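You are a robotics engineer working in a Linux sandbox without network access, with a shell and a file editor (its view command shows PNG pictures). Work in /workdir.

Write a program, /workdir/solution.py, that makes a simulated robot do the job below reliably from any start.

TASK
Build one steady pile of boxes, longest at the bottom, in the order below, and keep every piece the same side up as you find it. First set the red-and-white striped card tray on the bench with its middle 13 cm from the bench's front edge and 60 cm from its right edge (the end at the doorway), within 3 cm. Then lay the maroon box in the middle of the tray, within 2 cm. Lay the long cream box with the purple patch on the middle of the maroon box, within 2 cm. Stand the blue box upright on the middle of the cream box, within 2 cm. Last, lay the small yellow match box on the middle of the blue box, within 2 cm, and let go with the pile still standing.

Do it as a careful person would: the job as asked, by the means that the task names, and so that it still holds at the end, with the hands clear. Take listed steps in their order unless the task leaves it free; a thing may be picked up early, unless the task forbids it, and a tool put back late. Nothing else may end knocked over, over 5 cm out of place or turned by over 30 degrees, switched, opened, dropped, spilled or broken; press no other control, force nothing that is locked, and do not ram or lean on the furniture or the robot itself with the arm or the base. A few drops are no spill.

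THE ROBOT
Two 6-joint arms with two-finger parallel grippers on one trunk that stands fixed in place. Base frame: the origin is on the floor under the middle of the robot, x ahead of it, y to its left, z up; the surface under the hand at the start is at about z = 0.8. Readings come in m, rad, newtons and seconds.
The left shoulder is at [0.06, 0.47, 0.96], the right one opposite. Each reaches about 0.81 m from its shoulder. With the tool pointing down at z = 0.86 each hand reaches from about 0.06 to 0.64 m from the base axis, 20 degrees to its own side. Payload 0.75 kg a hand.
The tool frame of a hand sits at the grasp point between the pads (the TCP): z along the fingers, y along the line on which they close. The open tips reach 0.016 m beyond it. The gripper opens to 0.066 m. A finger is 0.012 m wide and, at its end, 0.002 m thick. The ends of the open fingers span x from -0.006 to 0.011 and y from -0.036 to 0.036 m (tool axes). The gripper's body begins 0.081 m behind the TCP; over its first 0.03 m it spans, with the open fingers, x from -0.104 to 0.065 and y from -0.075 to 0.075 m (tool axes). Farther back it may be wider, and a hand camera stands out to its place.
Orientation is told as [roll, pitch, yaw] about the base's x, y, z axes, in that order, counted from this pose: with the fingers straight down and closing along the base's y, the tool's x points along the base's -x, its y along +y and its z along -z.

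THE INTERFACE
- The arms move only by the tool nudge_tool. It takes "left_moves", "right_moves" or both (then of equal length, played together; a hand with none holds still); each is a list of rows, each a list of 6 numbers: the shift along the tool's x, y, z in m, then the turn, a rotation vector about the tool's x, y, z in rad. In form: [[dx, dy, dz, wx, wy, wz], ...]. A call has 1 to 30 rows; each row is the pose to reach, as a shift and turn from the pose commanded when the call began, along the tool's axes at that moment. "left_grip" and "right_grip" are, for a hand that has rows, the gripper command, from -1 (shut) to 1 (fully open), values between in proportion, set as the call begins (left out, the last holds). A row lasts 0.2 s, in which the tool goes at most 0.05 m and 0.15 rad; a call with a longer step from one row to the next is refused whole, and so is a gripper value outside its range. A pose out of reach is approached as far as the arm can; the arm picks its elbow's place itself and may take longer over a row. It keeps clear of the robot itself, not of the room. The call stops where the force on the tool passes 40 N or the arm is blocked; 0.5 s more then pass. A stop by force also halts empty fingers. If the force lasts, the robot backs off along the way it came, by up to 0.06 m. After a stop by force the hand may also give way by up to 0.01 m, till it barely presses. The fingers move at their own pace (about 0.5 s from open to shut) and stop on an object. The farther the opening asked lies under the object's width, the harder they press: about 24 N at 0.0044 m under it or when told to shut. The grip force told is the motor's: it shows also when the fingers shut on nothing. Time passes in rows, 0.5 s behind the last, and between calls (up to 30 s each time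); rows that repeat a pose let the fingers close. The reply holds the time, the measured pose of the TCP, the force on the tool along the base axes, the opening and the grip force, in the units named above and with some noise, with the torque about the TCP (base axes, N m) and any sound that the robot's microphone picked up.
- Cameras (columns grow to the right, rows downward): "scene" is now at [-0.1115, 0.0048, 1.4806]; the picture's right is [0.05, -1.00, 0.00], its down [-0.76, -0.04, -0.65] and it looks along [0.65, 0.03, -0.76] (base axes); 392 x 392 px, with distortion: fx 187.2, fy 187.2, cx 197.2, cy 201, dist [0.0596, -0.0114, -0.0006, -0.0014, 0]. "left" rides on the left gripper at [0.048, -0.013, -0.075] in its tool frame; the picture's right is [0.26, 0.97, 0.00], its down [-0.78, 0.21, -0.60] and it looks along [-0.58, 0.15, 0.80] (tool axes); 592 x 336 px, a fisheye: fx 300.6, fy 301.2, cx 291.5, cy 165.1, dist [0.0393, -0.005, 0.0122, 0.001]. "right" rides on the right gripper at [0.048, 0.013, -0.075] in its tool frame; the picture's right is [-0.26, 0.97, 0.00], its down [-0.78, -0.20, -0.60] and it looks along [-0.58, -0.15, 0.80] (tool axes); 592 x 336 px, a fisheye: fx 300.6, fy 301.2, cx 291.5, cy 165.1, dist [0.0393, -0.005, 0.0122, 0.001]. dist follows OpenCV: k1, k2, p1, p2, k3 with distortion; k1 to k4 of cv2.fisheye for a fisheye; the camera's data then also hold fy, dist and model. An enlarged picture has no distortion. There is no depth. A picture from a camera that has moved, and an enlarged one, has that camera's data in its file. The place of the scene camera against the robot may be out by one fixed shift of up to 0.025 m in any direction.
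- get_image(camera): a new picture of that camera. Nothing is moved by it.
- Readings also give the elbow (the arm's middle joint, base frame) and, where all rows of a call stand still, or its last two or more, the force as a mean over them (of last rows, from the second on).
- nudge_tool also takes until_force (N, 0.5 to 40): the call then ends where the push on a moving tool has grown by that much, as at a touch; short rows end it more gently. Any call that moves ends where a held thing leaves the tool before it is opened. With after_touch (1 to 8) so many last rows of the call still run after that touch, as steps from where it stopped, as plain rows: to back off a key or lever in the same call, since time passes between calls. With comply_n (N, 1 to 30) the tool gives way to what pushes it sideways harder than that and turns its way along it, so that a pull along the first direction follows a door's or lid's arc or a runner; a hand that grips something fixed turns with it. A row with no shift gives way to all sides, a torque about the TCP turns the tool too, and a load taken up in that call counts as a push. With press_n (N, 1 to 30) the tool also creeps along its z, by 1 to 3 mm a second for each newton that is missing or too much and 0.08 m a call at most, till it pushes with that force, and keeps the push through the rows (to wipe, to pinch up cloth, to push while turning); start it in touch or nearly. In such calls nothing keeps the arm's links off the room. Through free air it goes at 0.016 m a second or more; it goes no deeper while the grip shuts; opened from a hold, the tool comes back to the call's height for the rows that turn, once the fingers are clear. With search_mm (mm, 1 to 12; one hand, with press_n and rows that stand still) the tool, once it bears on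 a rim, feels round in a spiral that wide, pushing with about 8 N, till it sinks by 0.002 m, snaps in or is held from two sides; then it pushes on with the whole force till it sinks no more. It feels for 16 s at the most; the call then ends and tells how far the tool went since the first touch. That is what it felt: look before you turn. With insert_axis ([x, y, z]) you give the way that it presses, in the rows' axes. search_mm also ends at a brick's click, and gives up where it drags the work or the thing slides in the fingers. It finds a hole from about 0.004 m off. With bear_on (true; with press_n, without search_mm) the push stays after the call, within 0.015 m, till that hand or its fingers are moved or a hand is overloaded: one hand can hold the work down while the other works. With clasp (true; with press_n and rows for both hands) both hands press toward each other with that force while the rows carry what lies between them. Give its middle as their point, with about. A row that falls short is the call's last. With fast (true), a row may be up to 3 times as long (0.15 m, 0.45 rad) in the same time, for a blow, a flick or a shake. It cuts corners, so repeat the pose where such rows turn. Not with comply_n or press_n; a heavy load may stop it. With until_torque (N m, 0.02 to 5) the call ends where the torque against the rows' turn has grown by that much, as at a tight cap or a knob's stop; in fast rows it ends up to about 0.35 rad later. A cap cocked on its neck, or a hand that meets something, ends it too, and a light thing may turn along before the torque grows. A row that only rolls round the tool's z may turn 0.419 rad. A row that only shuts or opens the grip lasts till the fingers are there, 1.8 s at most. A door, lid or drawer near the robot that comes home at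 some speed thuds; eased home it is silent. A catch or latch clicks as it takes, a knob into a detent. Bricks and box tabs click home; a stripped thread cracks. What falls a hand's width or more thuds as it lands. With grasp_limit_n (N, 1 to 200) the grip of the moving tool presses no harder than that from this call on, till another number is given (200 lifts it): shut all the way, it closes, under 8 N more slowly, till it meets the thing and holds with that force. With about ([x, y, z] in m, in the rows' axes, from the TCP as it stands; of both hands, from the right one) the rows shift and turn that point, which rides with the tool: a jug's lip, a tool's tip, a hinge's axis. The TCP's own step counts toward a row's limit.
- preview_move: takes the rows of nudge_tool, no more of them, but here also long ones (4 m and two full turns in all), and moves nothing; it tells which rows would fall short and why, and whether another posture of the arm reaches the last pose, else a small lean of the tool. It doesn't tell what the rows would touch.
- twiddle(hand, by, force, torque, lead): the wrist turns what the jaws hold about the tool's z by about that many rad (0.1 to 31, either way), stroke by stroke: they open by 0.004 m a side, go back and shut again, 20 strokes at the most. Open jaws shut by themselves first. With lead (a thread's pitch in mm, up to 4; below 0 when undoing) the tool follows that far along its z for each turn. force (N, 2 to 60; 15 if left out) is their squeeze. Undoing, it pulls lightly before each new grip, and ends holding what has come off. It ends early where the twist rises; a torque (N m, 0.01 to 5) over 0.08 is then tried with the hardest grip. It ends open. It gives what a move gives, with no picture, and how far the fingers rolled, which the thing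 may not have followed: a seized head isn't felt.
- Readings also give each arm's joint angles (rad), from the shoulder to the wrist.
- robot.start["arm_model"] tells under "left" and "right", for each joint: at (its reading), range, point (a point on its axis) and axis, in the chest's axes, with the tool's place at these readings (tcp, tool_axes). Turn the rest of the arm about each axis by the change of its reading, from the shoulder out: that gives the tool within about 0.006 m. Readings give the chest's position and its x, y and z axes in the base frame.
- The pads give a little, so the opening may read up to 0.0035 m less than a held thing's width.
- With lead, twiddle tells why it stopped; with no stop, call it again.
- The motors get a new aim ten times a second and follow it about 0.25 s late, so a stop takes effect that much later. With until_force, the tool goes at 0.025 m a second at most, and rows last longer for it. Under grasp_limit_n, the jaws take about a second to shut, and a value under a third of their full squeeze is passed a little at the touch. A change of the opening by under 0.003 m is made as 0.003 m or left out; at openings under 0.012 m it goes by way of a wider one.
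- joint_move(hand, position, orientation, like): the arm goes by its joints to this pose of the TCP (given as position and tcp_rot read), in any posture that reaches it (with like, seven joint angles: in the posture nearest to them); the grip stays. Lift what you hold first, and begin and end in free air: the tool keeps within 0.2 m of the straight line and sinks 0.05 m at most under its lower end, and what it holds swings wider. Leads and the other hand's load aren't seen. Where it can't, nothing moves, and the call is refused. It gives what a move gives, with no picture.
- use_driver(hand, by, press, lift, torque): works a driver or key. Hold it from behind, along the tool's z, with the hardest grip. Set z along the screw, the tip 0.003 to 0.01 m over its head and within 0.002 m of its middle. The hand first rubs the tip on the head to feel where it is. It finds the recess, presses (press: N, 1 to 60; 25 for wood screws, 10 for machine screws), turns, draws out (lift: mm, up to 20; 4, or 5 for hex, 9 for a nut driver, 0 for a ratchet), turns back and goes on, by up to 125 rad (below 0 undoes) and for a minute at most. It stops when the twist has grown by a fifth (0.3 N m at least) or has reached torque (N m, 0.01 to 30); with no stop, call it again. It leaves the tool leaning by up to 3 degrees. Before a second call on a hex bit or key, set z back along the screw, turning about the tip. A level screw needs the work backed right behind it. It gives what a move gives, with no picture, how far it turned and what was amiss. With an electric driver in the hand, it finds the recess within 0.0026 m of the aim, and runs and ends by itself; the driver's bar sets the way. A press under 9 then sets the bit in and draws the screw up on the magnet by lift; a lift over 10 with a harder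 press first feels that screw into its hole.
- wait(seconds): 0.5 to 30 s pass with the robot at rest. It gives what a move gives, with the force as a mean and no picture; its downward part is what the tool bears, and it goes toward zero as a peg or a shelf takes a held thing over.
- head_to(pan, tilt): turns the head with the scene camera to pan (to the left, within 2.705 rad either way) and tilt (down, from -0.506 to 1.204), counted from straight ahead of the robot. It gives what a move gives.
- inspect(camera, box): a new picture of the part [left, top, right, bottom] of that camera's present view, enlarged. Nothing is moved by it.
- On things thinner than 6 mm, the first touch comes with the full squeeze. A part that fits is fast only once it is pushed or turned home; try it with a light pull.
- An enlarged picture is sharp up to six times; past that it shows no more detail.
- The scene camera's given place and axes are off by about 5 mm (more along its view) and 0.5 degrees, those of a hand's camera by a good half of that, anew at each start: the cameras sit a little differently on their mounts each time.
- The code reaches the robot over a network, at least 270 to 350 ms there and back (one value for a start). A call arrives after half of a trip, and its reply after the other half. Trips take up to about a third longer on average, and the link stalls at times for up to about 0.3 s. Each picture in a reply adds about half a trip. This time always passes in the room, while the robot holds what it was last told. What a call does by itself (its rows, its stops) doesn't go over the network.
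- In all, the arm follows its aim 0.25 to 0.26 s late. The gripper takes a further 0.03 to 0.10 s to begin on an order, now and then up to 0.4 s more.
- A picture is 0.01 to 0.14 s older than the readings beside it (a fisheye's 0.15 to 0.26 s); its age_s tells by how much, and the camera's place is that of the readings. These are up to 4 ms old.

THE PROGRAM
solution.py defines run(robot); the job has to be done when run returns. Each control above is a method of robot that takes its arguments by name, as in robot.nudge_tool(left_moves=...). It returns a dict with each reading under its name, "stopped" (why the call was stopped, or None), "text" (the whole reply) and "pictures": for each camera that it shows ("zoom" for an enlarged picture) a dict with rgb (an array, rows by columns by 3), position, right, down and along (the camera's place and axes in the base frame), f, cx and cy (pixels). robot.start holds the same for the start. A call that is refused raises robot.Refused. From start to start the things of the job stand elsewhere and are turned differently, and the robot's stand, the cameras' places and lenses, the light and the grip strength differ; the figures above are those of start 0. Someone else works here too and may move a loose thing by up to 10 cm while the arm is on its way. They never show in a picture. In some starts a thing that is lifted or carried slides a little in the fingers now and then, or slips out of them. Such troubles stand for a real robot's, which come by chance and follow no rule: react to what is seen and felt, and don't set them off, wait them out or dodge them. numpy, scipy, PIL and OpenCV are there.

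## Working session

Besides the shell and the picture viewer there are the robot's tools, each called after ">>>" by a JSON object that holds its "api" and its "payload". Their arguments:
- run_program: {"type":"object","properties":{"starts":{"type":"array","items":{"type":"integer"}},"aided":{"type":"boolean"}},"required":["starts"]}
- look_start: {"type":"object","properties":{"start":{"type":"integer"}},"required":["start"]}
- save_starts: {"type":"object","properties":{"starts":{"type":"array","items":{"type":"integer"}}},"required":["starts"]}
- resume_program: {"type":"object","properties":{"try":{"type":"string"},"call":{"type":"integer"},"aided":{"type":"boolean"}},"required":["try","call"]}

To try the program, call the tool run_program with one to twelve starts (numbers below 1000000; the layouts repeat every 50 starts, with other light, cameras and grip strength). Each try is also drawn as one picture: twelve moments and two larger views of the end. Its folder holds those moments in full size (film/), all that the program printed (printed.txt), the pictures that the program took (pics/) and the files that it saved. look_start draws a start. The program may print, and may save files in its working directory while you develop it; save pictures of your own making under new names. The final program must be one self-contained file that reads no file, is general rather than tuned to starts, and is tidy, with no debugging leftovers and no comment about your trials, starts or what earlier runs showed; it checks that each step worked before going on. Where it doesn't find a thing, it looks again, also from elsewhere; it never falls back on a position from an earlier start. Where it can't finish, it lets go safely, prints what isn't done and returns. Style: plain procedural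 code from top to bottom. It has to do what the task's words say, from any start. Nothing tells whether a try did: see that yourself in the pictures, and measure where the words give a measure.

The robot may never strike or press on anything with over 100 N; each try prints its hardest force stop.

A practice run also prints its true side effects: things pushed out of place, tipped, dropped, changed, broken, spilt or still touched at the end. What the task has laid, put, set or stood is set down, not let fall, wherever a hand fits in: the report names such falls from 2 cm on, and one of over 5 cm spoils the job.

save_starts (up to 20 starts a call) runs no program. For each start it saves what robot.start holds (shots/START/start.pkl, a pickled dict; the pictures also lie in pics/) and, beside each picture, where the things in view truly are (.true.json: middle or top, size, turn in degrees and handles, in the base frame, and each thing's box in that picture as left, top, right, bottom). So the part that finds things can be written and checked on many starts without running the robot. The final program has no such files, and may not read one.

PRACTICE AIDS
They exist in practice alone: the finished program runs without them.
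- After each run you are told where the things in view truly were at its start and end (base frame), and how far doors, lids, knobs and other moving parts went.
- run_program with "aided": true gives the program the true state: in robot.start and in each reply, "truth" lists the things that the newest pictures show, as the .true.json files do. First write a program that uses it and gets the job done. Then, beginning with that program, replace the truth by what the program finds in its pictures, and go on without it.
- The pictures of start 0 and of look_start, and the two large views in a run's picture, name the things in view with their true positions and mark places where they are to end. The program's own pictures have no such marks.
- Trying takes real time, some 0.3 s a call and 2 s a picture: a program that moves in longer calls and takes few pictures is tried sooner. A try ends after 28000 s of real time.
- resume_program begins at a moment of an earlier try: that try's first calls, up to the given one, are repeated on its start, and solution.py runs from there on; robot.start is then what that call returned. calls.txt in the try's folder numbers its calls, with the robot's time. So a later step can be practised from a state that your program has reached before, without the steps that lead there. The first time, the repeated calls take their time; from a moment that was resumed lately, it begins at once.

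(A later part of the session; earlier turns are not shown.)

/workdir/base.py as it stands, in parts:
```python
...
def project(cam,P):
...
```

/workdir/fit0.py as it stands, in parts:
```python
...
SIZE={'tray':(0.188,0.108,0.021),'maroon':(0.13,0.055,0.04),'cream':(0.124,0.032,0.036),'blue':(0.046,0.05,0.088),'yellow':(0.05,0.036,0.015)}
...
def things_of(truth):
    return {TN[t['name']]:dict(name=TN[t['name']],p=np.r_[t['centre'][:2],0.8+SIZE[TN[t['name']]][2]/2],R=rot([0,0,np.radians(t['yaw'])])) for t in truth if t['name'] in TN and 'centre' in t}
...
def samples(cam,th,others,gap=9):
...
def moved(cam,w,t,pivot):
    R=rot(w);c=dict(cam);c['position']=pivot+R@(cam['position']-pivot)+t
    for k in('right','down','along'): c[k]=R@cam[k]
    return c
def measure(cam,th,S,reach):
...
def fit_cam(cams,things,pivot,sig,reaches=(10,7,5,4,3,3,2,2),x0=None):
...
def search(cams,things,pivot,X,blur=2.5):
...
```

View /workdir/v/a.png

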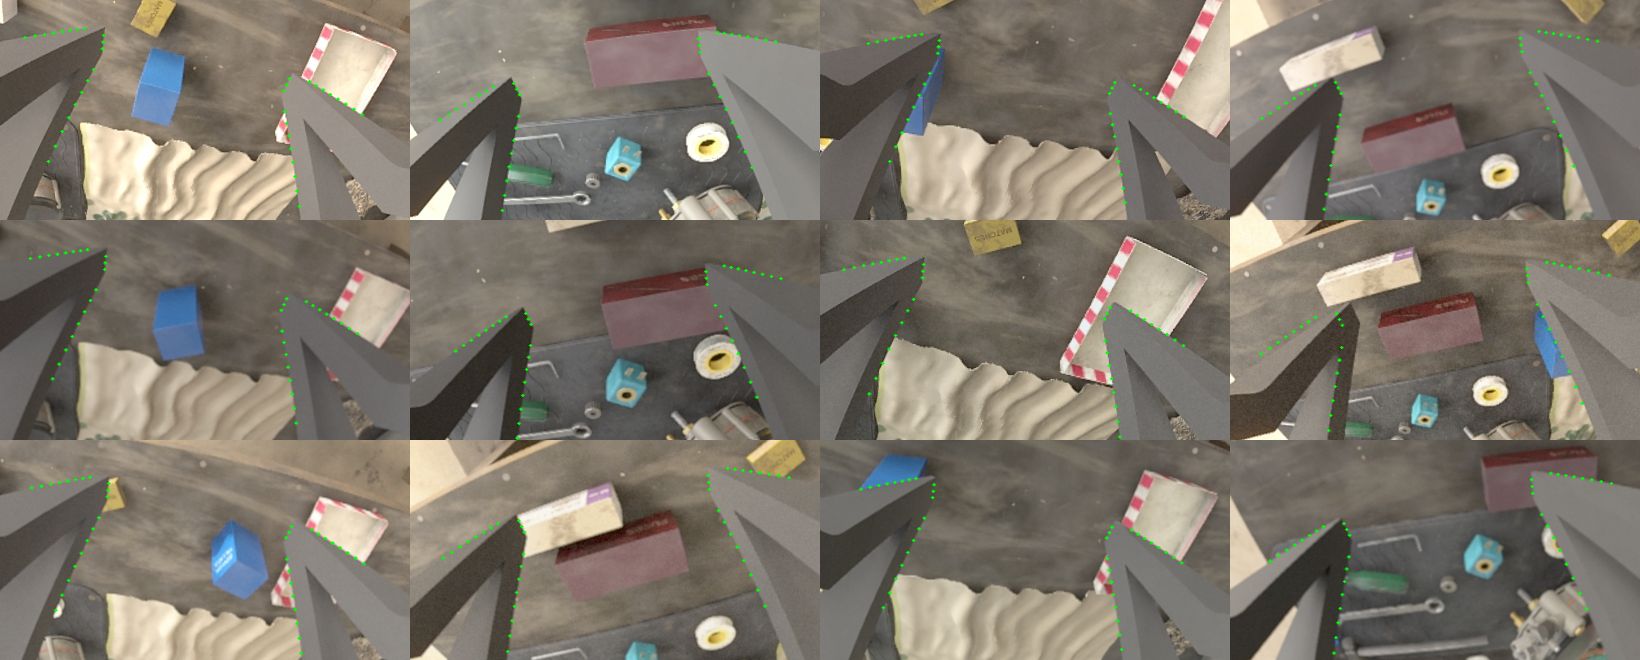

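View /workdir/v/b.png

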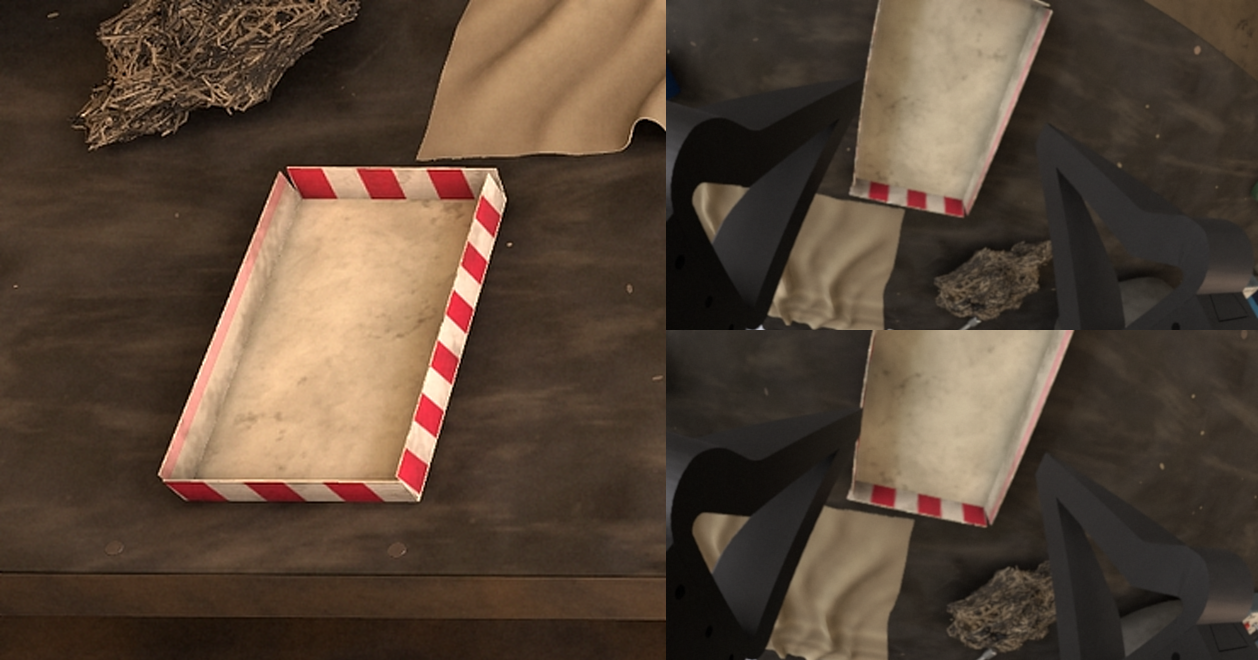

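```bash
cd /workdir; cat > t8.py <<'E'
from fit0 import *
import collections
np.set_printoptions(precision=1,suppress=True,linewidth=150)
res=collections.defaultdict(list)
for s in (0,2,5,6):
    log,tr,_=pickle.load(open(f'runs/004_start{s}/log.pkl','rb'))
    th=things_of(tr)
    cams=[l['pic'] for l in log if l['name'][:2] in('z ',)]
    pv=cams[0]['position']
    X=np.array([np.r_[a*cams[0]['right']+b*cams[0]['down'],0,0,0] for a in np.arange(-.035,.036,.002) for b in np.arange(-.035,.036,.002)])
    x0=search(cams,th,pv,X)[0]
    x,q,n,sd=fit_cam(cams,th,pv,np.r_[[.02]*3,[.01]*3],x0=x0)
    for c0 in cams:
        c=moved(c0,x[3:],x[:3],pv)
        for k,t in th.items():
            S=samples(c,t,th.values())
            if not len(S): continue
            W,uv,n,d,w,g=measure(c,t,S,5)
            sg=np.sign(((uv-project(c,t['p']))*n).sum(1))
            for i in range(len(S)):
                if w[i]>.5:
                    key=tuple(np.round(S[i,:3]/np.array(SIZE[k])*2*(1-np.abs(S[i,3:6]))).astype(int).tolist())
                    if k in('blue','yellow'): key=(key[2],int(S[i,6]))
                    res[(k,key)].append((s,d[i]*sg[i]/np.linalg.norm(g[i])*1000))
for k in sorted(res):
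    a=np.array(res[k]);print(k,len(a),np.array([np.median(a[a[:,0]==s,1]) if (a[:,0]==s).any() else np.nan for s in(0,2,5,6)]))
E
python3 t8.py
```

```text
('blue', (-1, 1)) 80 [ 0.1  0.  -0.5  0.2]
('blue', (0, 0)) 43 [-0.9  0.   nan  0.2]
('blue', (0, 1)) 120 [ 0.1 -0.3  0.  -0.6]
('blue', (1, 0)) 66 [-1.2 -0.9 -0.9 -1.4]
('blue', (1, 1)) 64 [-0.9 -0.8 -0.1 -1.4]
('cream', (-1, -1, 0)) 22 [-0.1 -0.5  0.3  0.4]
('cream', (-1, 0, -1)) 26 [ 0.2 -0.  -0.  -0. ]
('cream', (-1, 0, 1)) 26 [ 0.1  0.1  0.  -0.2]
('cream', (-1, 1, 0)) 22 [ 0.2  0.   0.  -0.1]
('cream', (0, -1, -1)) 130 [-0.4 -0.4 -0.3 -0.4]
('cream', (0, -1, 1)) 134 [-0.6 -0.4 -0.4 -0.4]
('cream', (0, 1, 1)) 131 [-0.1 -0.1 -0.2 -0.3]
('cream', (1, -1, 0)) 19 [-0.3 -0.4 -0.3 -0.7]
('cream', (1, 0, 1)) 24 [-0.1 -0.2 -0.1 -0.4]
('maroon', (-1, -1, 0)) 31 [-0.3 -0.6 -0.7 -0.6]
('maroon', (-1, 0, -1)) 47 [-0.6 -0.4 -0.8 -0.3]
('maroon', (-1, 0, 1)) 42 [-0.2 -0.2 -0.4 -0.2]
('maroon', (-1, 1, 0)) 29 [-0.4 -0.5 -0.7 -0.2]
('maroon', (0, -1, -1)) 139 [-1.  -0.5 -0.8 -0.8]
('maroon', (0, -1, 1)) 139 [0.2 0.4 0.4 0.4]
('maroon', (0, 1, 1)) 135 [-0.  -0.4 -0.2 -0.1]
('maroon', (1, -1, 0)) 28 [-0.6 -0.7 -0.8 -1.1]
('maroon', (1, 0, 1)) 40 [ 0.6  0.1  0.3 -0. ]
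('tray', (-1, 0, 1)) 55 [2.2 3.  1.8 3.2]
('tray', (0, -1, 1)) 82 [-2.  -1.3 -1.5 -0.9]
('tray', (0, 1, 1)) 83 [0.1 0.1 0.1 0. ]
('tray', (1, 0, 1)) 53 [1.4 0.8 0.4 0.2]
('yellow', (-1, 1)) 72 [-0.  -0.2 -0.1  0.2]
('yellow', (0, 0)) 10 [-0.3  nan  0.2  0.6]
('yellow', (0, 1)) 33 [-0.2 -0.5 -0.2 -0.2]
('yellow', (1, 0)) 77 [-0.5  0.  -0.   0.5]
('yellow', (1, 1)) 87 [-0.3 -0.2 -0.1 -0.8]
```

```bash
mkdir -p /workdir/src && cd /workdir/src && cat > a_geometry.py <<'E'
"""Build a pile on the bench: striped tray, maroon box, cream box, blue box, match box.

Every piece is modelled as a cuboid whose edges are fitted to the pictures. The same fit
corrects the cameras' poses, and with them the difference between where a hand is read and
where it really is. All poses are kept in the frame of the corrected scene camera.
"""
import itertools

import cv2
import numpy as np
from scipy.spatial.transform import Rotation

BENCH_Z = 0.8
FROM_FRONT_EDGE = 0.13
FROM_RIGHT_EDGE = 0.60
CLEAR_DEPTH = 0.25  # the bench is free of tools this far from its front edge

ORDER = ("tray", "maroon", "cream", "blue", "yellow")
SIZE = {
    "tray": np.array([0.1895, 0.1065, 0.0205]),
    "maroon": np.array([0.1296, 0.0545, 0.040]),
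    "cream": np.array([0.1238, 0.0316, 0.036]),
    "blue": np.array([0.0456, 0.0496, 0.0873]),
    "yellow": np.array([0.0498, 0.0358, 0.015]),
}
TRAY_FLOOR = 0.0015
TRAY_FLARE = 0.003  # how far the rim stands out over the foot of a wall

HANDS = ("left", "right")
SIDE = {"left": 1, "right": -1}
FULL_OPENING = 0.066
JOINT_LAG = np.array([0.0025, 0.017, 0.0, 0.007, 0.0025, 0.003, 0.003])  # friction, rad

UP = np.array([0.0, 0.0, 1.0])
TOOL_DOWN = np.diag([-1.0, 1.0, -1.0])
SIGNS = np.array(list(itertools.product((-1.0, 1.0), repeat=3)))
EDGES = [(i, j) for i, j in itertools.combinations(range(8), 2) if i ^ j in (1, 2, 4)]


# ---------------------------------------------------------------- geometry

def turn(vector):
    return cv2.Rodrigues(np.asarray(vector, float))[0]


def turn_between(start, end):
    """The rotation vector, in base axes, that takes one set of axes to another."""
    return Rotation.from_matrix(end @ start.T).as_rotvec()


def wrap(angle, period=2 * np.pi):
    return (angle + period / 2) % period - period / 2


def level_direction(angle):
    return np.array([np.cos(angle), np.sin(angle), 0.0])


def tool_axes(heading, lean):
    """Fingers down, leaning toward the heading, closing across it."""
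    return turn(heading * UP) @ turn([0, -lean, 0]) @ TOOL_DOWN


def upright(name, place, yaw, floor):
    centre = np.array([place[0], place[1], floor + SIZE[name][2] / 2])
    return {"name": name, "p": centre, "R": turn(yaw * UP)}


def yaw_of(thing):
    return np.arctan2(thing["R"][1, 0], thing["R"][0, 0])


def tilt_of(thing):
    return np.arccos(np.clip(thing["R"][2, 2], -1, 1))


def to_world(body, points):
    return body["p"] + points @ body["R"].T


def to_local(body, points):
    return (points - body["p"]) @ body["R"]


def attached(parent, child):
    """The world pose of something whose pose is given in the parent's frame."""
    return dict(child, p=to_world(parent, child["p"]), R=parent["R"] @ child["R"])


def relative(parent, child):
    return dict(child, p=to_local(parent, child["p"]), R=parent["R"].T @ child["R"])


def inverted(pose):
    return {"p": -pose["p"] @ pose["R"], "R": pose["R"].T}


def offset(body, shift):
    return dict(body, p=body["p"] + shift)


def corners(thing):
    return to_world(thing, SIGNS * SIZE[thing["name"]] / 2)


def bottom_of(thing):
    return corners(thing)[:, 2].min()


def top_of(thing):
    return corners(thing)[:, 2].max()


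def along_edges(vertices, spacing):
    """Points along the twelve edges of a six-faced solid."""
    points = []
    for i, j in EDGES:
        count = int(np.linalg.norm(vertices[i] - vertices[j]) / spacing) + 2
        points.append(np.linspace(vertices[i], vertices[j], count))
    return np.vstack(points)


def blocks_of(thing):
    """A piece as (centre, half size) blocks in its own frame; the tray is four walls."""
    half = SIZE[thing["name"]] / 2
    if thing["name"] != "tray":
        return [(np.zeros(3), half)]
    walls = []
    for axis, sign in itertools.product((0, 1), (-1, 1)):
        centre, wall = np.zeros(3), half.copy()
        centre[axis], wall[axis] = sign * (half[axis] - 0.001), 0.001
        walls.append((centre, wall))
    return walls


def distance_to(thing, points):
    """Distance of each point from the piece, negative inside it."""
    distances = []
    for centre, half in blocks_of(thing):
        gap = np.abs(to_local(thing, points) - centre) - half
        distances.append(np.linalg.norm(np.maximum(gap, 0), axis=1) + np.minimum(gap.max(1), 0))
    return np.min(distances, axis=0)


def outside_footprint(thing, points):
    """Level distance of each point from the rectangle that the piece covers."""
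    level_axis = thing["R"][:, np.argmin(np.abs(thing["R"][2]))]
    frame = {"p": thing["p"], "R": turn(np.arctan2(level_axis[1], level_axis[0]) * UP)}
    half = np.abs(to_local(frame, corners(thing))).max(0)
    gap = (np.abs(to_local(frame, points)) - half)[..., :2]
    return np.linalg.norm(np.maximum(gap, 0), axis=-1) + np.minimum(gap.max(-1), 0)


def footprint_gap(first, second):
    return min(outside_footprint(first, along_edges(corners(second), 0.01)).min(),
               outside_footprint(second, along_edges(corners(first), 0.01)).min())


def hidden_by(thing, eye, points, grow=0.001):
    """Which points the piece hides from the eye."""
    origin = to_local(thing, eye)
    rays = (points - eye) @ thing["R"] + 1e-12
    own_surface = 1 - 0.005 / np.linalg.norm(rays, axis=1)
    hidden = np.zeros(len(points), bool)
    for centre, half in blocks_of(thing):
        low = (centre - half - grow - origin) / rays
        high = (centre + half + grow - origin) / rays
        enter, leave = np.minimum(low, high).max(1), np.maximum(low, high).min(1)
        hidden |= (enter < leave) & (enter < own_surface) & (leave > 0)
    return hidden


# ---------------------------------------------------------------- the robot's own shape

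def block(xs, ys, zs):
    return np.array(list(itertools.product(xs, ys, zs)), float)


def finger_solids(opening):
    solids = []
    inner = opening / 2
    for side in (-1, 1):
        tip = block((-0.003, 0.008), (inner, inner + 0.003), (0.016,))
        root = block((-0.025, 0.020), (inner, inner + 0.029), (-0.045,))
        carriage = block((-0.026, 0.026), (inner, inner + 0.036), (-0.081, -0.040))
        solids += [np.vstack([tip, root]) * [1, side, 1], carriage * [1, side, 1]]
    return solids


def body_solids(hand):
    camera_y = -0.013 * SIDE[hand]
    return [
        block((-0.035, 0.038), (-0.075, 0.075), (-0.125, -0.081)),
        block((0.036, 0.068), (camera_y - 0.015, camera_y + 0.015), (-0.105, -0.068)),
        block((-0.106, -0.030), (-0.026, 0.026), (-0.150, -0.078)),
        block((-0.045, 0.045), (-0.045, 0.045), (-0.245, -0.120)),
    ]


def hand_points(hand, opening):
    solids = finger_solids(opening) + body_solids(hand)
    return np.vstack([along_edges(solid, 0.012) for solid in solids])


def finger_edges():
    """Points and directions along the open fingers' outline, as a hand camera sees it."""
    outline = [((0.0075, -0.0002, 0.016), (-0.0019, -0.0002, 0.016), 3),
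               ((-0.0019, -0.0002, 0.016), (-0.0181, 0.0042, -0.030), 8),
               ((0.0075, 0.0032, 0.016), (0.0138, 0.0162, -0.015), 8)]
    points, directions = [], []
    for side, (start, end, count) in itertools.product((-1, 1), outline):
        start, end = (np.array([start, end]) + [0, FULL_OPENING / 2, 0]) * [1, side, 1]
        for part in 0.1 + 0.8 * (np.arange(count) + 0.5) / count:
            points.append(start + part * (end - start))
            directions.append((end - start) / np.linalg.norm(end - start))
    return np.array(points), np.array(directions)


# ---------------------------------------------------------------- kinematics

def forward(job, hand, angles):
    """The tool's pose at these joint angles, with every joint's axis and a point on it."""
    model = job["arm"][hand]
    axes_now, origin = job["chest"]["R"], job["chest"]["p"]
    axes, points = [], []
    for axis, point, rest, angle in zip(model["axis"], model["point"], model["at"], angles):
        axes.append(axes_now @ axis)
        points.append(axes_now @ point + origin)
        axes_now = axes_now @ turn(axis * (angle - rest))
        origin = points[-1] - axes_now @ point
    p = axes_now @ model["tcp"] + origin
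    axes, points = np.array(axes), np.array(points)
    jacobian = np.vstack([np.cross(axes, p - points).T, axes.T])
    return {"p": p, "R": axes_now @ model["tool_axes"].T, "joints": points, "jacobian": jacobian}


def inverse(job, hand, pose, angles):
    """The joint angles near the given ones that come closest to the pose."""
    low, high = job["arm"][hand]["range"].T
    weight = np.array([1, 1, 1, 0.2, 0.2, 0.2])
    for _ in range(40):
        now = forward(job, hand, angles)
        error = weight * np.r_[pose["p"] - now["p"], turn_between(now["R"], pose["R"])]
        if np.linalg.norm(error) < 5e-5:
            break
        jacobian = weight[:, None] * now["jacobian"]
        step = jacobian.T @ np.linalg.solve(jacobian @ jacobian.T + 1e-4 * np.eye(6), error)
        angles = np.clip(angles + step * min(1, 0.3 / np.abs(step).max()), low, high)
    return angles


def joint_angles(job, hand):
    return np.array(job["read"][hand + "_joint angles"])


def opening_of(job, hand):
    return job["read"][hand + "_gripper_width"]


def read_pose(job, hand):
    axes = Rotation.from_euler("xyz", job["read"][hand + "_tcp_rot"]).as_matrix() @ TOOL_DOWN
    return {"p": np.array(job["read"][hand + "_position"]), "R": axes}


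# ---------------------------------------------------------------- how far the hands are off

def posture(job, hand, angles):
    """What a hand's error (shift, then turn) is made of at these joint angles."""
    pose = forward(job, hand, angles)
    basis = np.zeros((6, 17))
    basis[3:, :7] = 0.035 * pose["jacobian"][3:]
    basis[:3, 7:14] = 0.008 * pose["jacobian"][:3]
    basis[:3, 14:] = 0.003 * pose["R"]
    return {"hand": hand, "angles": angles, "basis": basis}


def error_covariance(first, second):
    """Both hands share the scene camera's shift; each adds its own, smooth with posture."""
    shared = np.diag([0.015, 0.015, 0.006, 0.004, 0.004, 0.008]) ** 2
    if first["hand"] != second["hand"]:
        return shared
    apart = np.sum((first["angles"] - second["angles"]) ** 2 * [4, 4, 0, 4, 1, 1, 1])
    local = np.exp(-apart / 2) * np.diag([0.002] * 3 + [0.008] * 3) ** 2
    return shared + first["basis"] @ second["basis"].T + local


def learn_error(job, hand, error, noise):
    job["sightings"].append(dict(posture(job, hand, joint_angles(job, hand)), error=error))
    job["noises"].append(noise)
    seen = job["sightings"]
    total = np.block([[error_covariance(a, b) for b in seen] for a in seen])
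    for k, own in enumerate(job["noises"]):
        total[6 * k:6 * k + 6, 6 * k:6 * k + 6] += own
    job["error weights"] = np.linalg.inv(total)


def expected_error(job, hand, angles):
    """Mean and covariance of a hand's error, by Gaussian regression on all sightings."""
    here = posture(job, hand, angles)
    covariance = error_covariance(here, here)
    if not job["sightings"]:
        return np.zeros(6), covariance
    link = np.hstack([error_covariance(here, seen) for seen in job["sightings"]])
    gain = link @ job["error weights"]
    errors = np.concatenate([seen["error"] for seen in job["sightings"]])
    return gain @ errors, covariance - gain @ link.T


def true_pose(job, hand):
    pose = read_pose(job, hand)
    error = expected_error(job, hand, joint_angles(job, hand))[0]
    return {"p": pose["p"] + error[:3], "R": turn(error[3:]) @ pose["R"]}


E
cat > b_vision.py <<'E'
# ---------------------------------------------------------------- pictures

def project(view, points):
    x, y, z = np.moveaxis(to_local(view, points), -1, 0)
    if view["model"] == "fisheye":
        radius = np.hypot(x, y) + 1e-12
        angle = np.arctan2(radius, z)
        square = angle * angle
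        k1, k2, k3, k4 = view["dist"]
        scale = angle * (1 + square * (k1 + square * (k2 + square * (k3 + square * k4)))) / radius
        x, y = x * scale, y * scale
    else:
        x, y = x / np.maximum(z, 1e-3), y / np.maximum(z, 1e-3)
        if view["model"] == "radial":
            square = x * x + y * y
            scale = 1 + square * (view["dist"][0] + square * view["dist"][1])
            x, y = x * scale, y * scale
    return np.stack([view["f"] * x + view["cx"], view["fy"] * y + view["cy"]], axis=-1)


def pick(image, pixels):
    """The image's values at the nearest pixels."""
    columns = np.clip(np.rint(pixels[..., 0]), 0, image.shape[1] - 1).astype(int)
    rows = np.clip(np.rint(pixels[..., 1]), 0, image.shape[0] - 1).astype(int)
    return image[rows, columns]


def in_sight(view, points, things=(), grow=0.001):
    """Which points lie in the picture, hidden by neither the robot nor these things."""
    pixels = project(view, points)
    height, width = view["rgb"].shape[:2]
    seen = np.all((pixels > 4) & (pixels < [width - 5, height - 5]), axis=1)
    seen &= to_local(view, points)[:, 2] > 0.01
    seen &= np.linalg.norm(points - view["p"], axis=1) < pick(view["robot depth"], pixels)
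    for thing in things:
        seen &= ~hidden_by(thing, view["p"], points, grow)
    return seen


def new_view(picture):
    logs = np.log(picture["rgb"].astype(np.float32) + 12)
    grey = logs.mean(2, keepdims=True)
    return {
        "rgb": picture["rgb"], "p": np.array(picture["position"], float),
        "R": Rotation.from_matrix(np.column_stack(
            [picture["right"], picture["down"], picture["along"]])).as_matrix(),
        "model": picture.get("model"), "dist": picture.get("dist"), "f": picture["f"],
        "fy": picture.get("fy", picture["f"]), "cx": picture["cx"], "cy": picture["cy"],
        "contrast": cv2.GaussianBlur(grey + 2 * (logs - grey), (0, 0), 0.8),
        "robot depth": np.full(grey.shape[:2], np.inf, np.float32), "maps": {},
    }


def mask_robot(job, view, own_hand=None):
    """Note how near the robot's own parts are in every pixel that they cover."""
    for hand in HANDS:
        pose = true_pose(job, hand)
        solids = finger_solids(opening_of(job, hand))
        grow = 0.001
        if hand != own_hand:
            solids += body_solids(hand)
            grow = 0.003
        solids = [to_world(pose, solid + grow * np.sign(solid - solid.mean(0))) for solid in solids]
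        if hand != own_hand:
            joints = forward(job, hand, joint_angles(job, hand))["joints"]
            for start, end in ((joints[1], joints[3]), (joints[3], joints[5])):
                solids += [centre + 0.035 * SIGNS for centre in np.linspace(start, end, 6)]
        for solid in solids:
            points = along_edges(solid, 0.02)
            local = to_local(view, points)
            ahead = local[:, 2] > 0.15 * np.linalg.norm(local, axis=1)
            if ahead.sum() < 3:
                continue
            cover = np.zeros(view["robot depth"].shape, np.uint8)
            hull = cv2.convexHull(np.rint(project(view, points[ahead])).astype(np.int32))
            cv2.fillConvexPoly(cover, hull, 1)
            depth = np.linalg.norm(local, axis=1).min()
            np.minimum(view["robot depth"], depth, out=view["robot depth"], where=cover > 0)


def ramp(values, zero_at, one_at):
    return np.clip((values - zero_at) / (one_at - zero_at), 0, 1)


def mark_colours(job, view):
    """How much every pixel looks like each piece, with the bench as the neutral colour."""
    logs = np.log(cv2.GaussianBlur(view["rgb"].astype(np.float32), (0, 0), 1.0) + 8)
    tones = np.dstack([logs[..., 0] - logs[..., 1], logs[..., 2] - logs[..., 1], logs.mean(2)])
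    bench = block(np.arange(0.02, CLEAR_DEPTH - 0.01, 0.01), np.arange(0.02, 1.2, 0.01), (0,))
    bench = to_world(job["bench"], bench)
    seen = in_sight(view, bench, job["things"].values(), 0.008)
    samples = pick(tones, project(view, bench[seen])) if seen.sum() > 20 else tones[::8, ::8]
    red, blue, light = np.moveaxis(tones - np.median(samples.reshape(-1, 3), axis=0), -1, 0)
    pale = ramp(light, 0.35, 0.65) * ramp(np.abs(blue), 0.42, 0.28)
    stripe = ramp(red, 0.3, 0.5) * ramp(light, -0.1, 0.2)
    purple = ramp(blue, 0.25, 0.4) * ramp(red, -0.05, 0.05) * ramp(light, 0.0, 0.3)
    view["colour"] = {
        "tray": np.maximum(pale, stripe),
        "maroon": ramp(red + blue, 0.1, 0.22) * ramp(red, 0.03, 0.1) * ramp(light, 0.6, 0.4),
        "cream": np.maximum(pale, purple),
        "blue": ramp(blue - red, 0.4, 0.7),
        "yellow": ramp(blue, -0.17, -0.33) * ramp(red + blue, -0.08, -0.2),
        "bench": (ramp(np.abs(red), 0.18, 0.1) * ramp(np.abs(blue), 0.25, 0.15)
                  * ramp(light, 0.75, 0.55)),
    }


def edge_map(view, blur):
    """Edge strength by direction, as the cosine and sine of twice the edge normal's angle."""
    if ("edges", blur) not in view["maps"]:
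        dx = cv2.Sobel(view["contrast"], -1, 1, 0) / 8
        dy = cv2.Sobel(view["contrast"], -1, 0, 1) / 8
        xx, xy, yy = (dx * dx).sum(2), (dx * dy).sum(2), (dy * dy).sum(2)
        directed = np.dstack([xx - yy, 2 * xy]) / (xx + yy + 0.05 ** 2)[..., None]
        view["maps"]["edges", blur] = cv2.GaussianBlur(directed, (0, 0), blur)
    return view["maps"]["edges", blur]


def colour_map(view, name, blur):
    if (name, blur) not in view["maps"]:
        view["maps"][name, blur] = cv2.GaussianBlur(view["colour"][name], (0, 0), blur)
    return view["maps"][name, blur]


def from_above(view, image, xs, ys, z):
    """The image laid out on the level plane at this height, and where it is defined."""
    points = block(xs, ys, (z,))
    pixels = project(view, points).astype(np.float32).reshape(len(xs), len(ys), 2)
    laid_out = cv2.remap(image, pixels, None, cv2.INTER_LINEAR, borderMode=cv2.BORDER_REPLICATE)
    return laid_out, in_sight(view, points).reshape(len(xs), len(ys))


# ---------------------------------------------------------------- fitting models to pictures

def freedom(pivot, covariance, mean=None):
    """An unknown shift and turn about the pivot, to be given to a camera or a piece."""
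    mean = np.zeros(6) if mean is None else mean
    if np.ndim(covariance) == 1:
        covariance = np.diag(np.square(covariance))
    return {"pivot": pivot, "covariance": covariance, "mean": mean, "x": mean.copy()}


def current(body):
    """The camera or piece where its freedom now puts it."""
    free = body.get("free")
    if free is None:
        return body
    turned = turn(free["x"][3:])
    p = free["pivot"] + free["x"][:3] + turned @ (body["p"] - free["pivot"])
    return dict(body, p=p, R=turned @ body["R"], free=None)


def facing_edges(view, thing, spacing):
    """Points on the edges that face the camera, their directions, and which are outline."""
    half = SIZE[thing["name"]] / 2
    eye = to_local(thing, view["p"])
    vertices = SIGNS * half
    if thing["name"] == "tray":
        vertices[SIGNS[:, 2] < 0, :2] -= TRAY_FLARE * SIGNS[SIGNS[:, 2] < 0, :2]
    pixels = project(view, to_world(thing, vertices))
    points, directions, outline = [np.zeros((0, 3))], [np.zeros((0, 3))], []
    for i, j in EDGES:
        middle = (SIGNS[i] + SIGNS[j]) / 2
        facing = (eye * middle - half)[middle != 0] / np.linalg.norm(eye - middle * half)
        if facing.max() < 0 or 0 < facing.min() < 0.06:
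            continue
        if thing["name"] == "tray" and facing.min() > 0:
            continue
        count = int(np.clip(np.linalg.norm(pixels[i] - pixels[j]) / spacing, 2, 20))
        parts = 0.05 + 0.9 * (np.arange(count) + 0.5) / count
        span = vertices[j] - vertices[i]
        points.append(vertices[i] + parts[:, None] * span)
        directions.append(np.tile(span / np.linalg.norm(span), (count, 1)))
        outline += [facing.min() <= 0] * count
    return np.vstack(points), np.vstack(directions), np.array(outline, bool)


def visible_edges(view, thing, others, spacing=8):
    """Edge points in sight: places, pixels, outward normals in the picture, outline flags."""
    if thing["name"] == "fingers":
        points, directions = finger_edges()
        outline = np.zeros(len(points), bool)
    else:
        points, directions, outline = facing_edges(view, thing, spacing)
    points, directions = to_world(thing, points), directions @ thing["R"].T
    seen = in_sight(view, points, [other for other in others if other["name"] != thing["name"]])
    points, directions, outline = points[seen], directions[seen], outline[seen]
    pixels = project(view, points)
    tangents = project(view, points + 1e-4 * directions) - pixels
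    normals = tangents[:, ::-1] * [-1, 1] / (np.linalg.norm(tangents, axis=1)[:, None] + 1e-12)
    inward = ((pixels - project(view, thing["p"])) * normals).sum(1) < 0
    normals[inward] *= -1
    return points, pixels, normals, outline


def visible_faces(view, thing, others):
    """Points in sight on the faces that are turned to the camera."""
    half = SIZE[thing["name"]] / 2
    eye = to_local(thing, view["p"])
    grid = np.array(list(itertools.product((-0.7, -0.25, 0.25, 0.7), repeat=2)))
    points = [np.zeros((0, 3))]
    for axis in range(3):
        if abs(eye[axis]) - half[axis] > 0.2 * np.linalg.norm(eye):
            points.append(np.insert(grid, axis, np.sign(eye[axis]), axis=1) * half)
    points = to_world(thing, np.vstack(points))
    return points[in_sight(view, points, [o for o in others if o["name"] != thing["name"]])]


def nearest_edges(view, pixels, normals, reach):
    """How far along each normal the likeliest edge in the picture lies, and how clear it is."""
    across = np.arange(-reach - 1.5, reach + 1.6, 0.5)
    lengthwise = np.arange(-4, 4.1, 2)
    tangents = normals[:, ::-1] * [-1, 1]
    grid = (pixels[:, None, None] + normals[:, None, None] * across[:, None, None]
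            + tangents[:, None, None] * lengthwise[:, None])
    strips = cv2.remap(view["contrast"], grid.reshape(len(pixels), -1, 2).astype(np.float32),
                       None, cv2.INTER_LINEAR, borderMode=cv2.BORDER_REPLICATE)
    profiles = strips.reshape(*grid.shape[:3], 3).mean(2)
    slope = np.linalg.norm(profiles[:, 4:] - profiles[:, :-4], axis=2) / 2
    before, here, after, across = slope[:, :-2], slope[:, 1:-1], slope[:, 2:], across[3:-3]
    merit = ((here >= before) & (here > after)) * np.sqrt(here) * np.exp(-(across / reach) ** 2)
    best = np.arange(len(pixels)), merit.argmax(1)
    bend = np.minimum(before[best] - 2 * here[best] + after[best], -1e-9)
    clarity = ramp(here[best], 0.015, 0.07) * (merit[best] > 0)
    distance = across[best[1]] + 0.25 * (before[best] - after[best]) / bend
    return np.where(clarity > 0, distance, reach), clarity


def adjust(views, things, reaches=(6, 4, 3, 3, 2)):
    """Refine every freedom of these views and things until the edges meet the pictures."""
    freedoms = list({id(body["free"]): body["free"]
                     for body in views + things if body.get("free")}.values())
    column = {id(free): slice(6 * k, 6 * k + 6) for k, free in enumerate(freedoms)}
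    prior = np.zeros((6 * len(freedoms), 6 * len(freedoms)))
    for free in freedoms:
        prior[column[id(free)], column[id(free)]] = np.linalg.inv(free["covariance"])
    for reach in reaches:
        rows, distances, clarities = [np.zeros((0, len(prior)))], [[]], [[]]
        things_now = [current(thing) for thing in things]
        for view, (thing, thing_now) in itertools.product(views, zip(things, things_now)):
            if not (view.get("free") or thing.get("free")):
                continue
            view_now = current(view)
            points, pixels, normals, _ = visible_edges(view_now, thing_now, things_now)
            if len(points) == 0:
                continue
            distance, clarity = nearest_edges(view, pixels, normals, reach)
            pull = np.column_stack([((project(view_now, points + 1e-5 * axis) - pixels)
                                     * normals).sum(1) / 1e-5 for axis in np.eye(3)])
            row = np.zeros((len(points), len(prior)))
            for free, sign in ((thing.get("free"), 1), (view.get("free"), -1)):
                if free:
                    lever = points - free["pivot"] - free["x"][:3]
                    row[:, column[id(free)]] += sign * np.hstack([pull, np.cross(lever, pull)])
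            rows.append(row)
            distances.append(distance)
            clarities.append(clarity * (0.3 if thing["name"] == "tray" else 1))
        rows, distances, clarities = np.vstack(rows), np.hstack(distances), np.hstack(clarities)
        strayed = np.concatenate([free["x"] - free["mean"] for free in freedoms])
        step = np.zeros(len(prior))
        for k in range(8):
            misses = (distances - rows @ step) / max(1.2, reach * 0.7 ** k)
            weights = clarities / (1 + misses ** 2) ** 2 / 1.5 ** 2
            evidence = rows.T @ (rows * weights[:, None])
            step = np.linalg.solve(evidence + prior, rows.T @ (weights * distances) - prior @ strayed)
        for free in freedoms:
            free["x"] = free["x"] + step[column[id(free)]]
    spread = np.linalg.inv(evidence + prior)
    for free in freedoms:
        free["spread"] = spread[column[id(free)], column[id(free)]]


def agreement(views, thing, things):
    """How well the pictures bear a piece out: edge points met, edge points in sight, colour."""
    thing, things = current(thing), [current(other) for other in things]
    met, count, colours = 0.0, 0, []
    for view in map(current, views):
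        points, pixels, normals, _ = visible_edges(view, thing, things)
        if len(points):
            distance, clarity = nearest_edges(view, pixels, normals, 3)
            met += np.sum(ramp(np.abs(distance), 2.5, 1.2) * ramp(clarity, 0, 0.4))
            count += len(points)
        if "colour" in view:
            faces = project(view, visible_faces(view, thing, things))
            colours += list(pick(view["colour"][thing["name"]], faces))
    return {"met": met, "count": count, "share": met / max(count, 1),
            "colour": np.mean(colours) if colours else 0.0}


def rate(views, things, free, trials, blur):
    """A score for each trial value of one freedom, from edge and colour maps."""
    turns = Rotation.from_rotvec(trials[:, 3:]).as_matrix()
    back = turn(free["x"][3:])
    things_now = [current(thing) for thing in things]
    scores = np.zeros(len(trials))
    for view, (thing, thing_now) in itertools.product(views, zip(things, things_now)):
        if thing.get("free") is not free and view.get("free") is not free:
            continue
        view_now = current(view)
        points, _, normals, outline = visible_edges(view_now, thing_now, things_now, 14)
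        if len(points) == 0:
            continue
        if "colour" in view:
            points = np.vstack([points, visible_faces(view_now, thing_now, things_now)[::2]])
        if thing.get("free") is free:
            arms = (points - free["pivot"] - free["x"][:3]) @ back
            moved = arms @ turns.transpose(0, 2, 1) + free["pivot"] + trials[:, None, :3]
            pixels = project(view_now, moved)
        else:
            pixels = project(view, (points - free["pivot"] - trials[:, None, :3]) @ turns + free["pivot"])
        on_edges, on_faces = pixels[:, :len(normals)], pixels[:, len(normals):]
        doubled = np.column_stack([normals[:, 0] ** 2 - normals[:, 1] ** 2, 2 * normals.prod(1)])
        scores += (pick(edge_map(view, blur), on_edges) * doubled).sum((1, 2))
        if "colour" in view:
            colours = colour_map(view, thing["name"], blur)
            rim, outward = on_edges[:, outline], (blur + 1) * normals[outline]
            scores += 0.4 * (pick(colours, rim - outward) - pick(colours, rim + outward)).sum(1)
            scores += 0.3 * pick(colours, on_faces).sum(1)
    strayed = trials - free["mean"]
    return scores - 0.1 * ((strayed @ np.linalg.inv(free["covariance"])) * strayed).sum(1)


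def search(views, things, free, count=2500):
    """Find one freedom by ever finer random trials, then refine the best of them."""
    random = np.random.default_rng(0)
    scatter = np.linalg.cholesky(free["covariance"]).T
    best = free["mean"][None]
    for width, blur, keep in ((1.4, 5.0, 30), (0.4, 3.0, 15), (0.15, 2.0, 60)):
        parents = best[np.arange(count) % len(best)]
        trials = np.vstack([best, parents + width * random.normal(size=(count, 6)) @ scatter])
        best = trials[np.argsort(-rate(views, things, free, trials, blur))[:keep]]
        free["x"] = best[0]
    involved = [thing for thing in things if thing.get("free") is free] or things
    unlike = np.linalg.norm((best - best[0]) @ np.linalg.inv(scatter), axis=1)
    only_this = [[dict(body, free=free) if body.get("free") is free else current(body) for body in bodies]
                 for bodies in (views, things)]
    results = []
    for start in (best[0], best[np.argmax(unlike)]):
        free["x"] = start
        adjust(*only_this)
        met = sum(agreement(views, thing, things)["met"] for thing in involved)
        results.append((met, free["x"], free["spread"]))
    _, free["x"], free["spread"] = max(results, key=lambda result: result[0])


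E
cat > c_survey.py <<'E'
# ---------------------------------------------------------------- taking pictures

def scene_view(job, place, size):
    """An enlarged scene picture, `size` pixels of the whole view wide, around a place."""
    whole = job["whole scene"]
    limit = np.array(whole["rgb"].shape[1::-1]) - size
    left, top = (int(v) for v in np.clip(project(whole, place) - size / 2, 0, limit))
    reply = job["robot"].inspect(camera="scene", box=[left, top, left + size, top + size])
    return corrected_scene(job, reply["pictures"]["zoom"])


def corrected_scene(job, picture):
    view = current(dict(new_view(picture), free=job["scene error"]))
    mask_robot(job, view)
    mark_colours(job, view)
    return view


def wide_views(job):
    """Overlapping pictures of the front of the bench."""
    places = [to_world(job["bench"], np.array([0.13, along, 0.0])) for along in (0.24, 0.62, 1.0)]
    return [scene_view(job, place, 140) for place in places]


def hand_view(job, hand):
    """A hand camera's picture, free to be off by as much as that hand may be."""
    view = new_view(job["robot"].get_image(camera=hand)["pictures"][hand])
    pose = read_pose(job, hand)
    view["p"] = view["p"] + pose["R"] @ job["mount"][hand]
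    mean, covariance = expected_error(job, hand, joint_angles(job, hand))
    view["free"] = freedom(pose["p"], covariance + np.diag([0.001] * 3 + [0.005] * 3) ** 2, mean)
    mask_robot(job, current(view), hand)
    view_now = current(view)
    mark_colours(job, view_now)
    view["colour"] = view_now["colour"]
    return view


def finger_view(job, hand, picture):
    """A picture of the open fingers, with the camera's pose in the tool's frame."""
    return relative(read_pose(job, hand), new_view(picture))


def calibrate_mount(job, hand, views):
    """Find from the fingers' outline how far the camera sits from its nominal place."""
    fingers = {"name": "fingers", "p": np.zeros(3), "R": np.eye(3)}
    free = freedom(np.zeros(3), [0.0025] * 3 + [1e-4] * 3)
    views = [dict(view, free=free) for view in views]
    search(views, [fingers], free)
    if agreement(views, fingers, [])["share"] > 0.55:
        job["mount"][hand] = free["x"][:3]


def sight_hand(job, hand, wanted=None):
    """Look with a hand and learn its error; None if the known pieces aren't where expected."""
    view = hand_view(job, hand)
    free, things = view["free"], list(job["things"].values())
    search([view], things, free)
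    fits = {thing["name"]: agreement([view], thing, things) for thing in things}
    met = sum(fit["met"] for fit in fits.values())
    if met < 15 or met < 0.5 * sum(fit["count"] for fit in fits.values()):
        return None
    if wanted and (fits[wanted]["count"] < 10 or fits[wanted]["share"] < 0.5):
        return None
    prior = np.linalg.inv(free["covariance"])
    evidence = np.linalg.inv(free["spread"]) - 0.999 * prior
    noise = np.linalg.inv(evidence)
    error = free["x"] + noise @ prior @ (free["x"] - free["mean"])
    learn_error(job, hand, error, noise + np.diag([0.0006] * 3 + [0.004] * 3) ** 2)
    return view


# ---------------------------------------------------------------- finding the bench and the pieces

def on_a_level(thing, shift, twist):
    """The piece, free to slide and turn on what it stands on."""
    return dict(thing, free=freedom(thing["p"], [shift, shift, 1e-4, 1e-3, 1e-3, twist]))


def likely_places(job, view, model, others):
    """The best few places and turns of a piece by its colour, from a top view of the picture."""
    cell = 0.004
    xs = job["bench"]["p"][0] + np.arange(-0.12, CLEAR_DEPTH + 0.2, cell)
    ys = job["bench"]["p"][1] + np.arange(-0.08, 1.4, cell)
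    height = model["p"][2]
    colour, seen = from_above(view, view["colour"][model["name"]], xs, ys, height)
    if seen.sum() < 100:
        return []
    points = block(xs, ys, (height,))
    for other in others:
        grow = 0.0 if other["name"] != "tray" or model["name"] != "cream" else SIZE["tray"][1] / 2
        hidden = hidden_by(other, view["p"], points) | (outside_footprint(other, points) < grow - SIZE["tray"][1] / 2 - 1 * (grow == 0))
        seen &= ~hidden.reshape(seen.shape)
    evidence = np.where(seen, colour - 0.4, 0).astype(np.float32)
    sight = points[seen.ravel()].mean(0) - view["p"]
    found = []
    for yaw in np.arange(0, np.pi, np.pi / 18):
        shape = corners(dict(model, R=turn(yaw * UP) @ model["R"])) - model["p"]
        shadow = (shape - shape[:, 2:] * sight / sight[2])[:, 1::-1] / cell + 35
        inside = np.zeros((71, 71), np.uint8)
        cv2.fillConvexPoly(inside, cv2.convexHull(np.rint(shadow * 16).astype(np.int32)), 1, shift=4)
        around = cv2.dilate(inside, np.ones((9, 9), np.uint8)) - inside
        template = inside / inside.sum() - around / around.sum()
        match = cv2.filter2D(evidence, -1, template.astype(np.float32), borderType=cv2.BORDER_CONSTANT)
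        for _ in range(3):
            i, j = np.unravel_index(match.argmax(), match.shape)
            found.append((match[i, j], np.array([xs[i], ys[j], height]), yaw))
            match[max(i - 12, 0):i + 13, max(j - 12, 0):j + 13] = -1
    places = []
    for match, p, yaw in sorted(found, key=lambda entry: -entry[0]):
        if match > 0.25 and all(np.linalg.norm(p - place["p"]) > 0.04 for place in places):
            places.append(dict(model, p=p, R=turn(yaw * UP) @ model["R"], match=match))
    return places[:3]
E
echo ok
```

```text
ok
```

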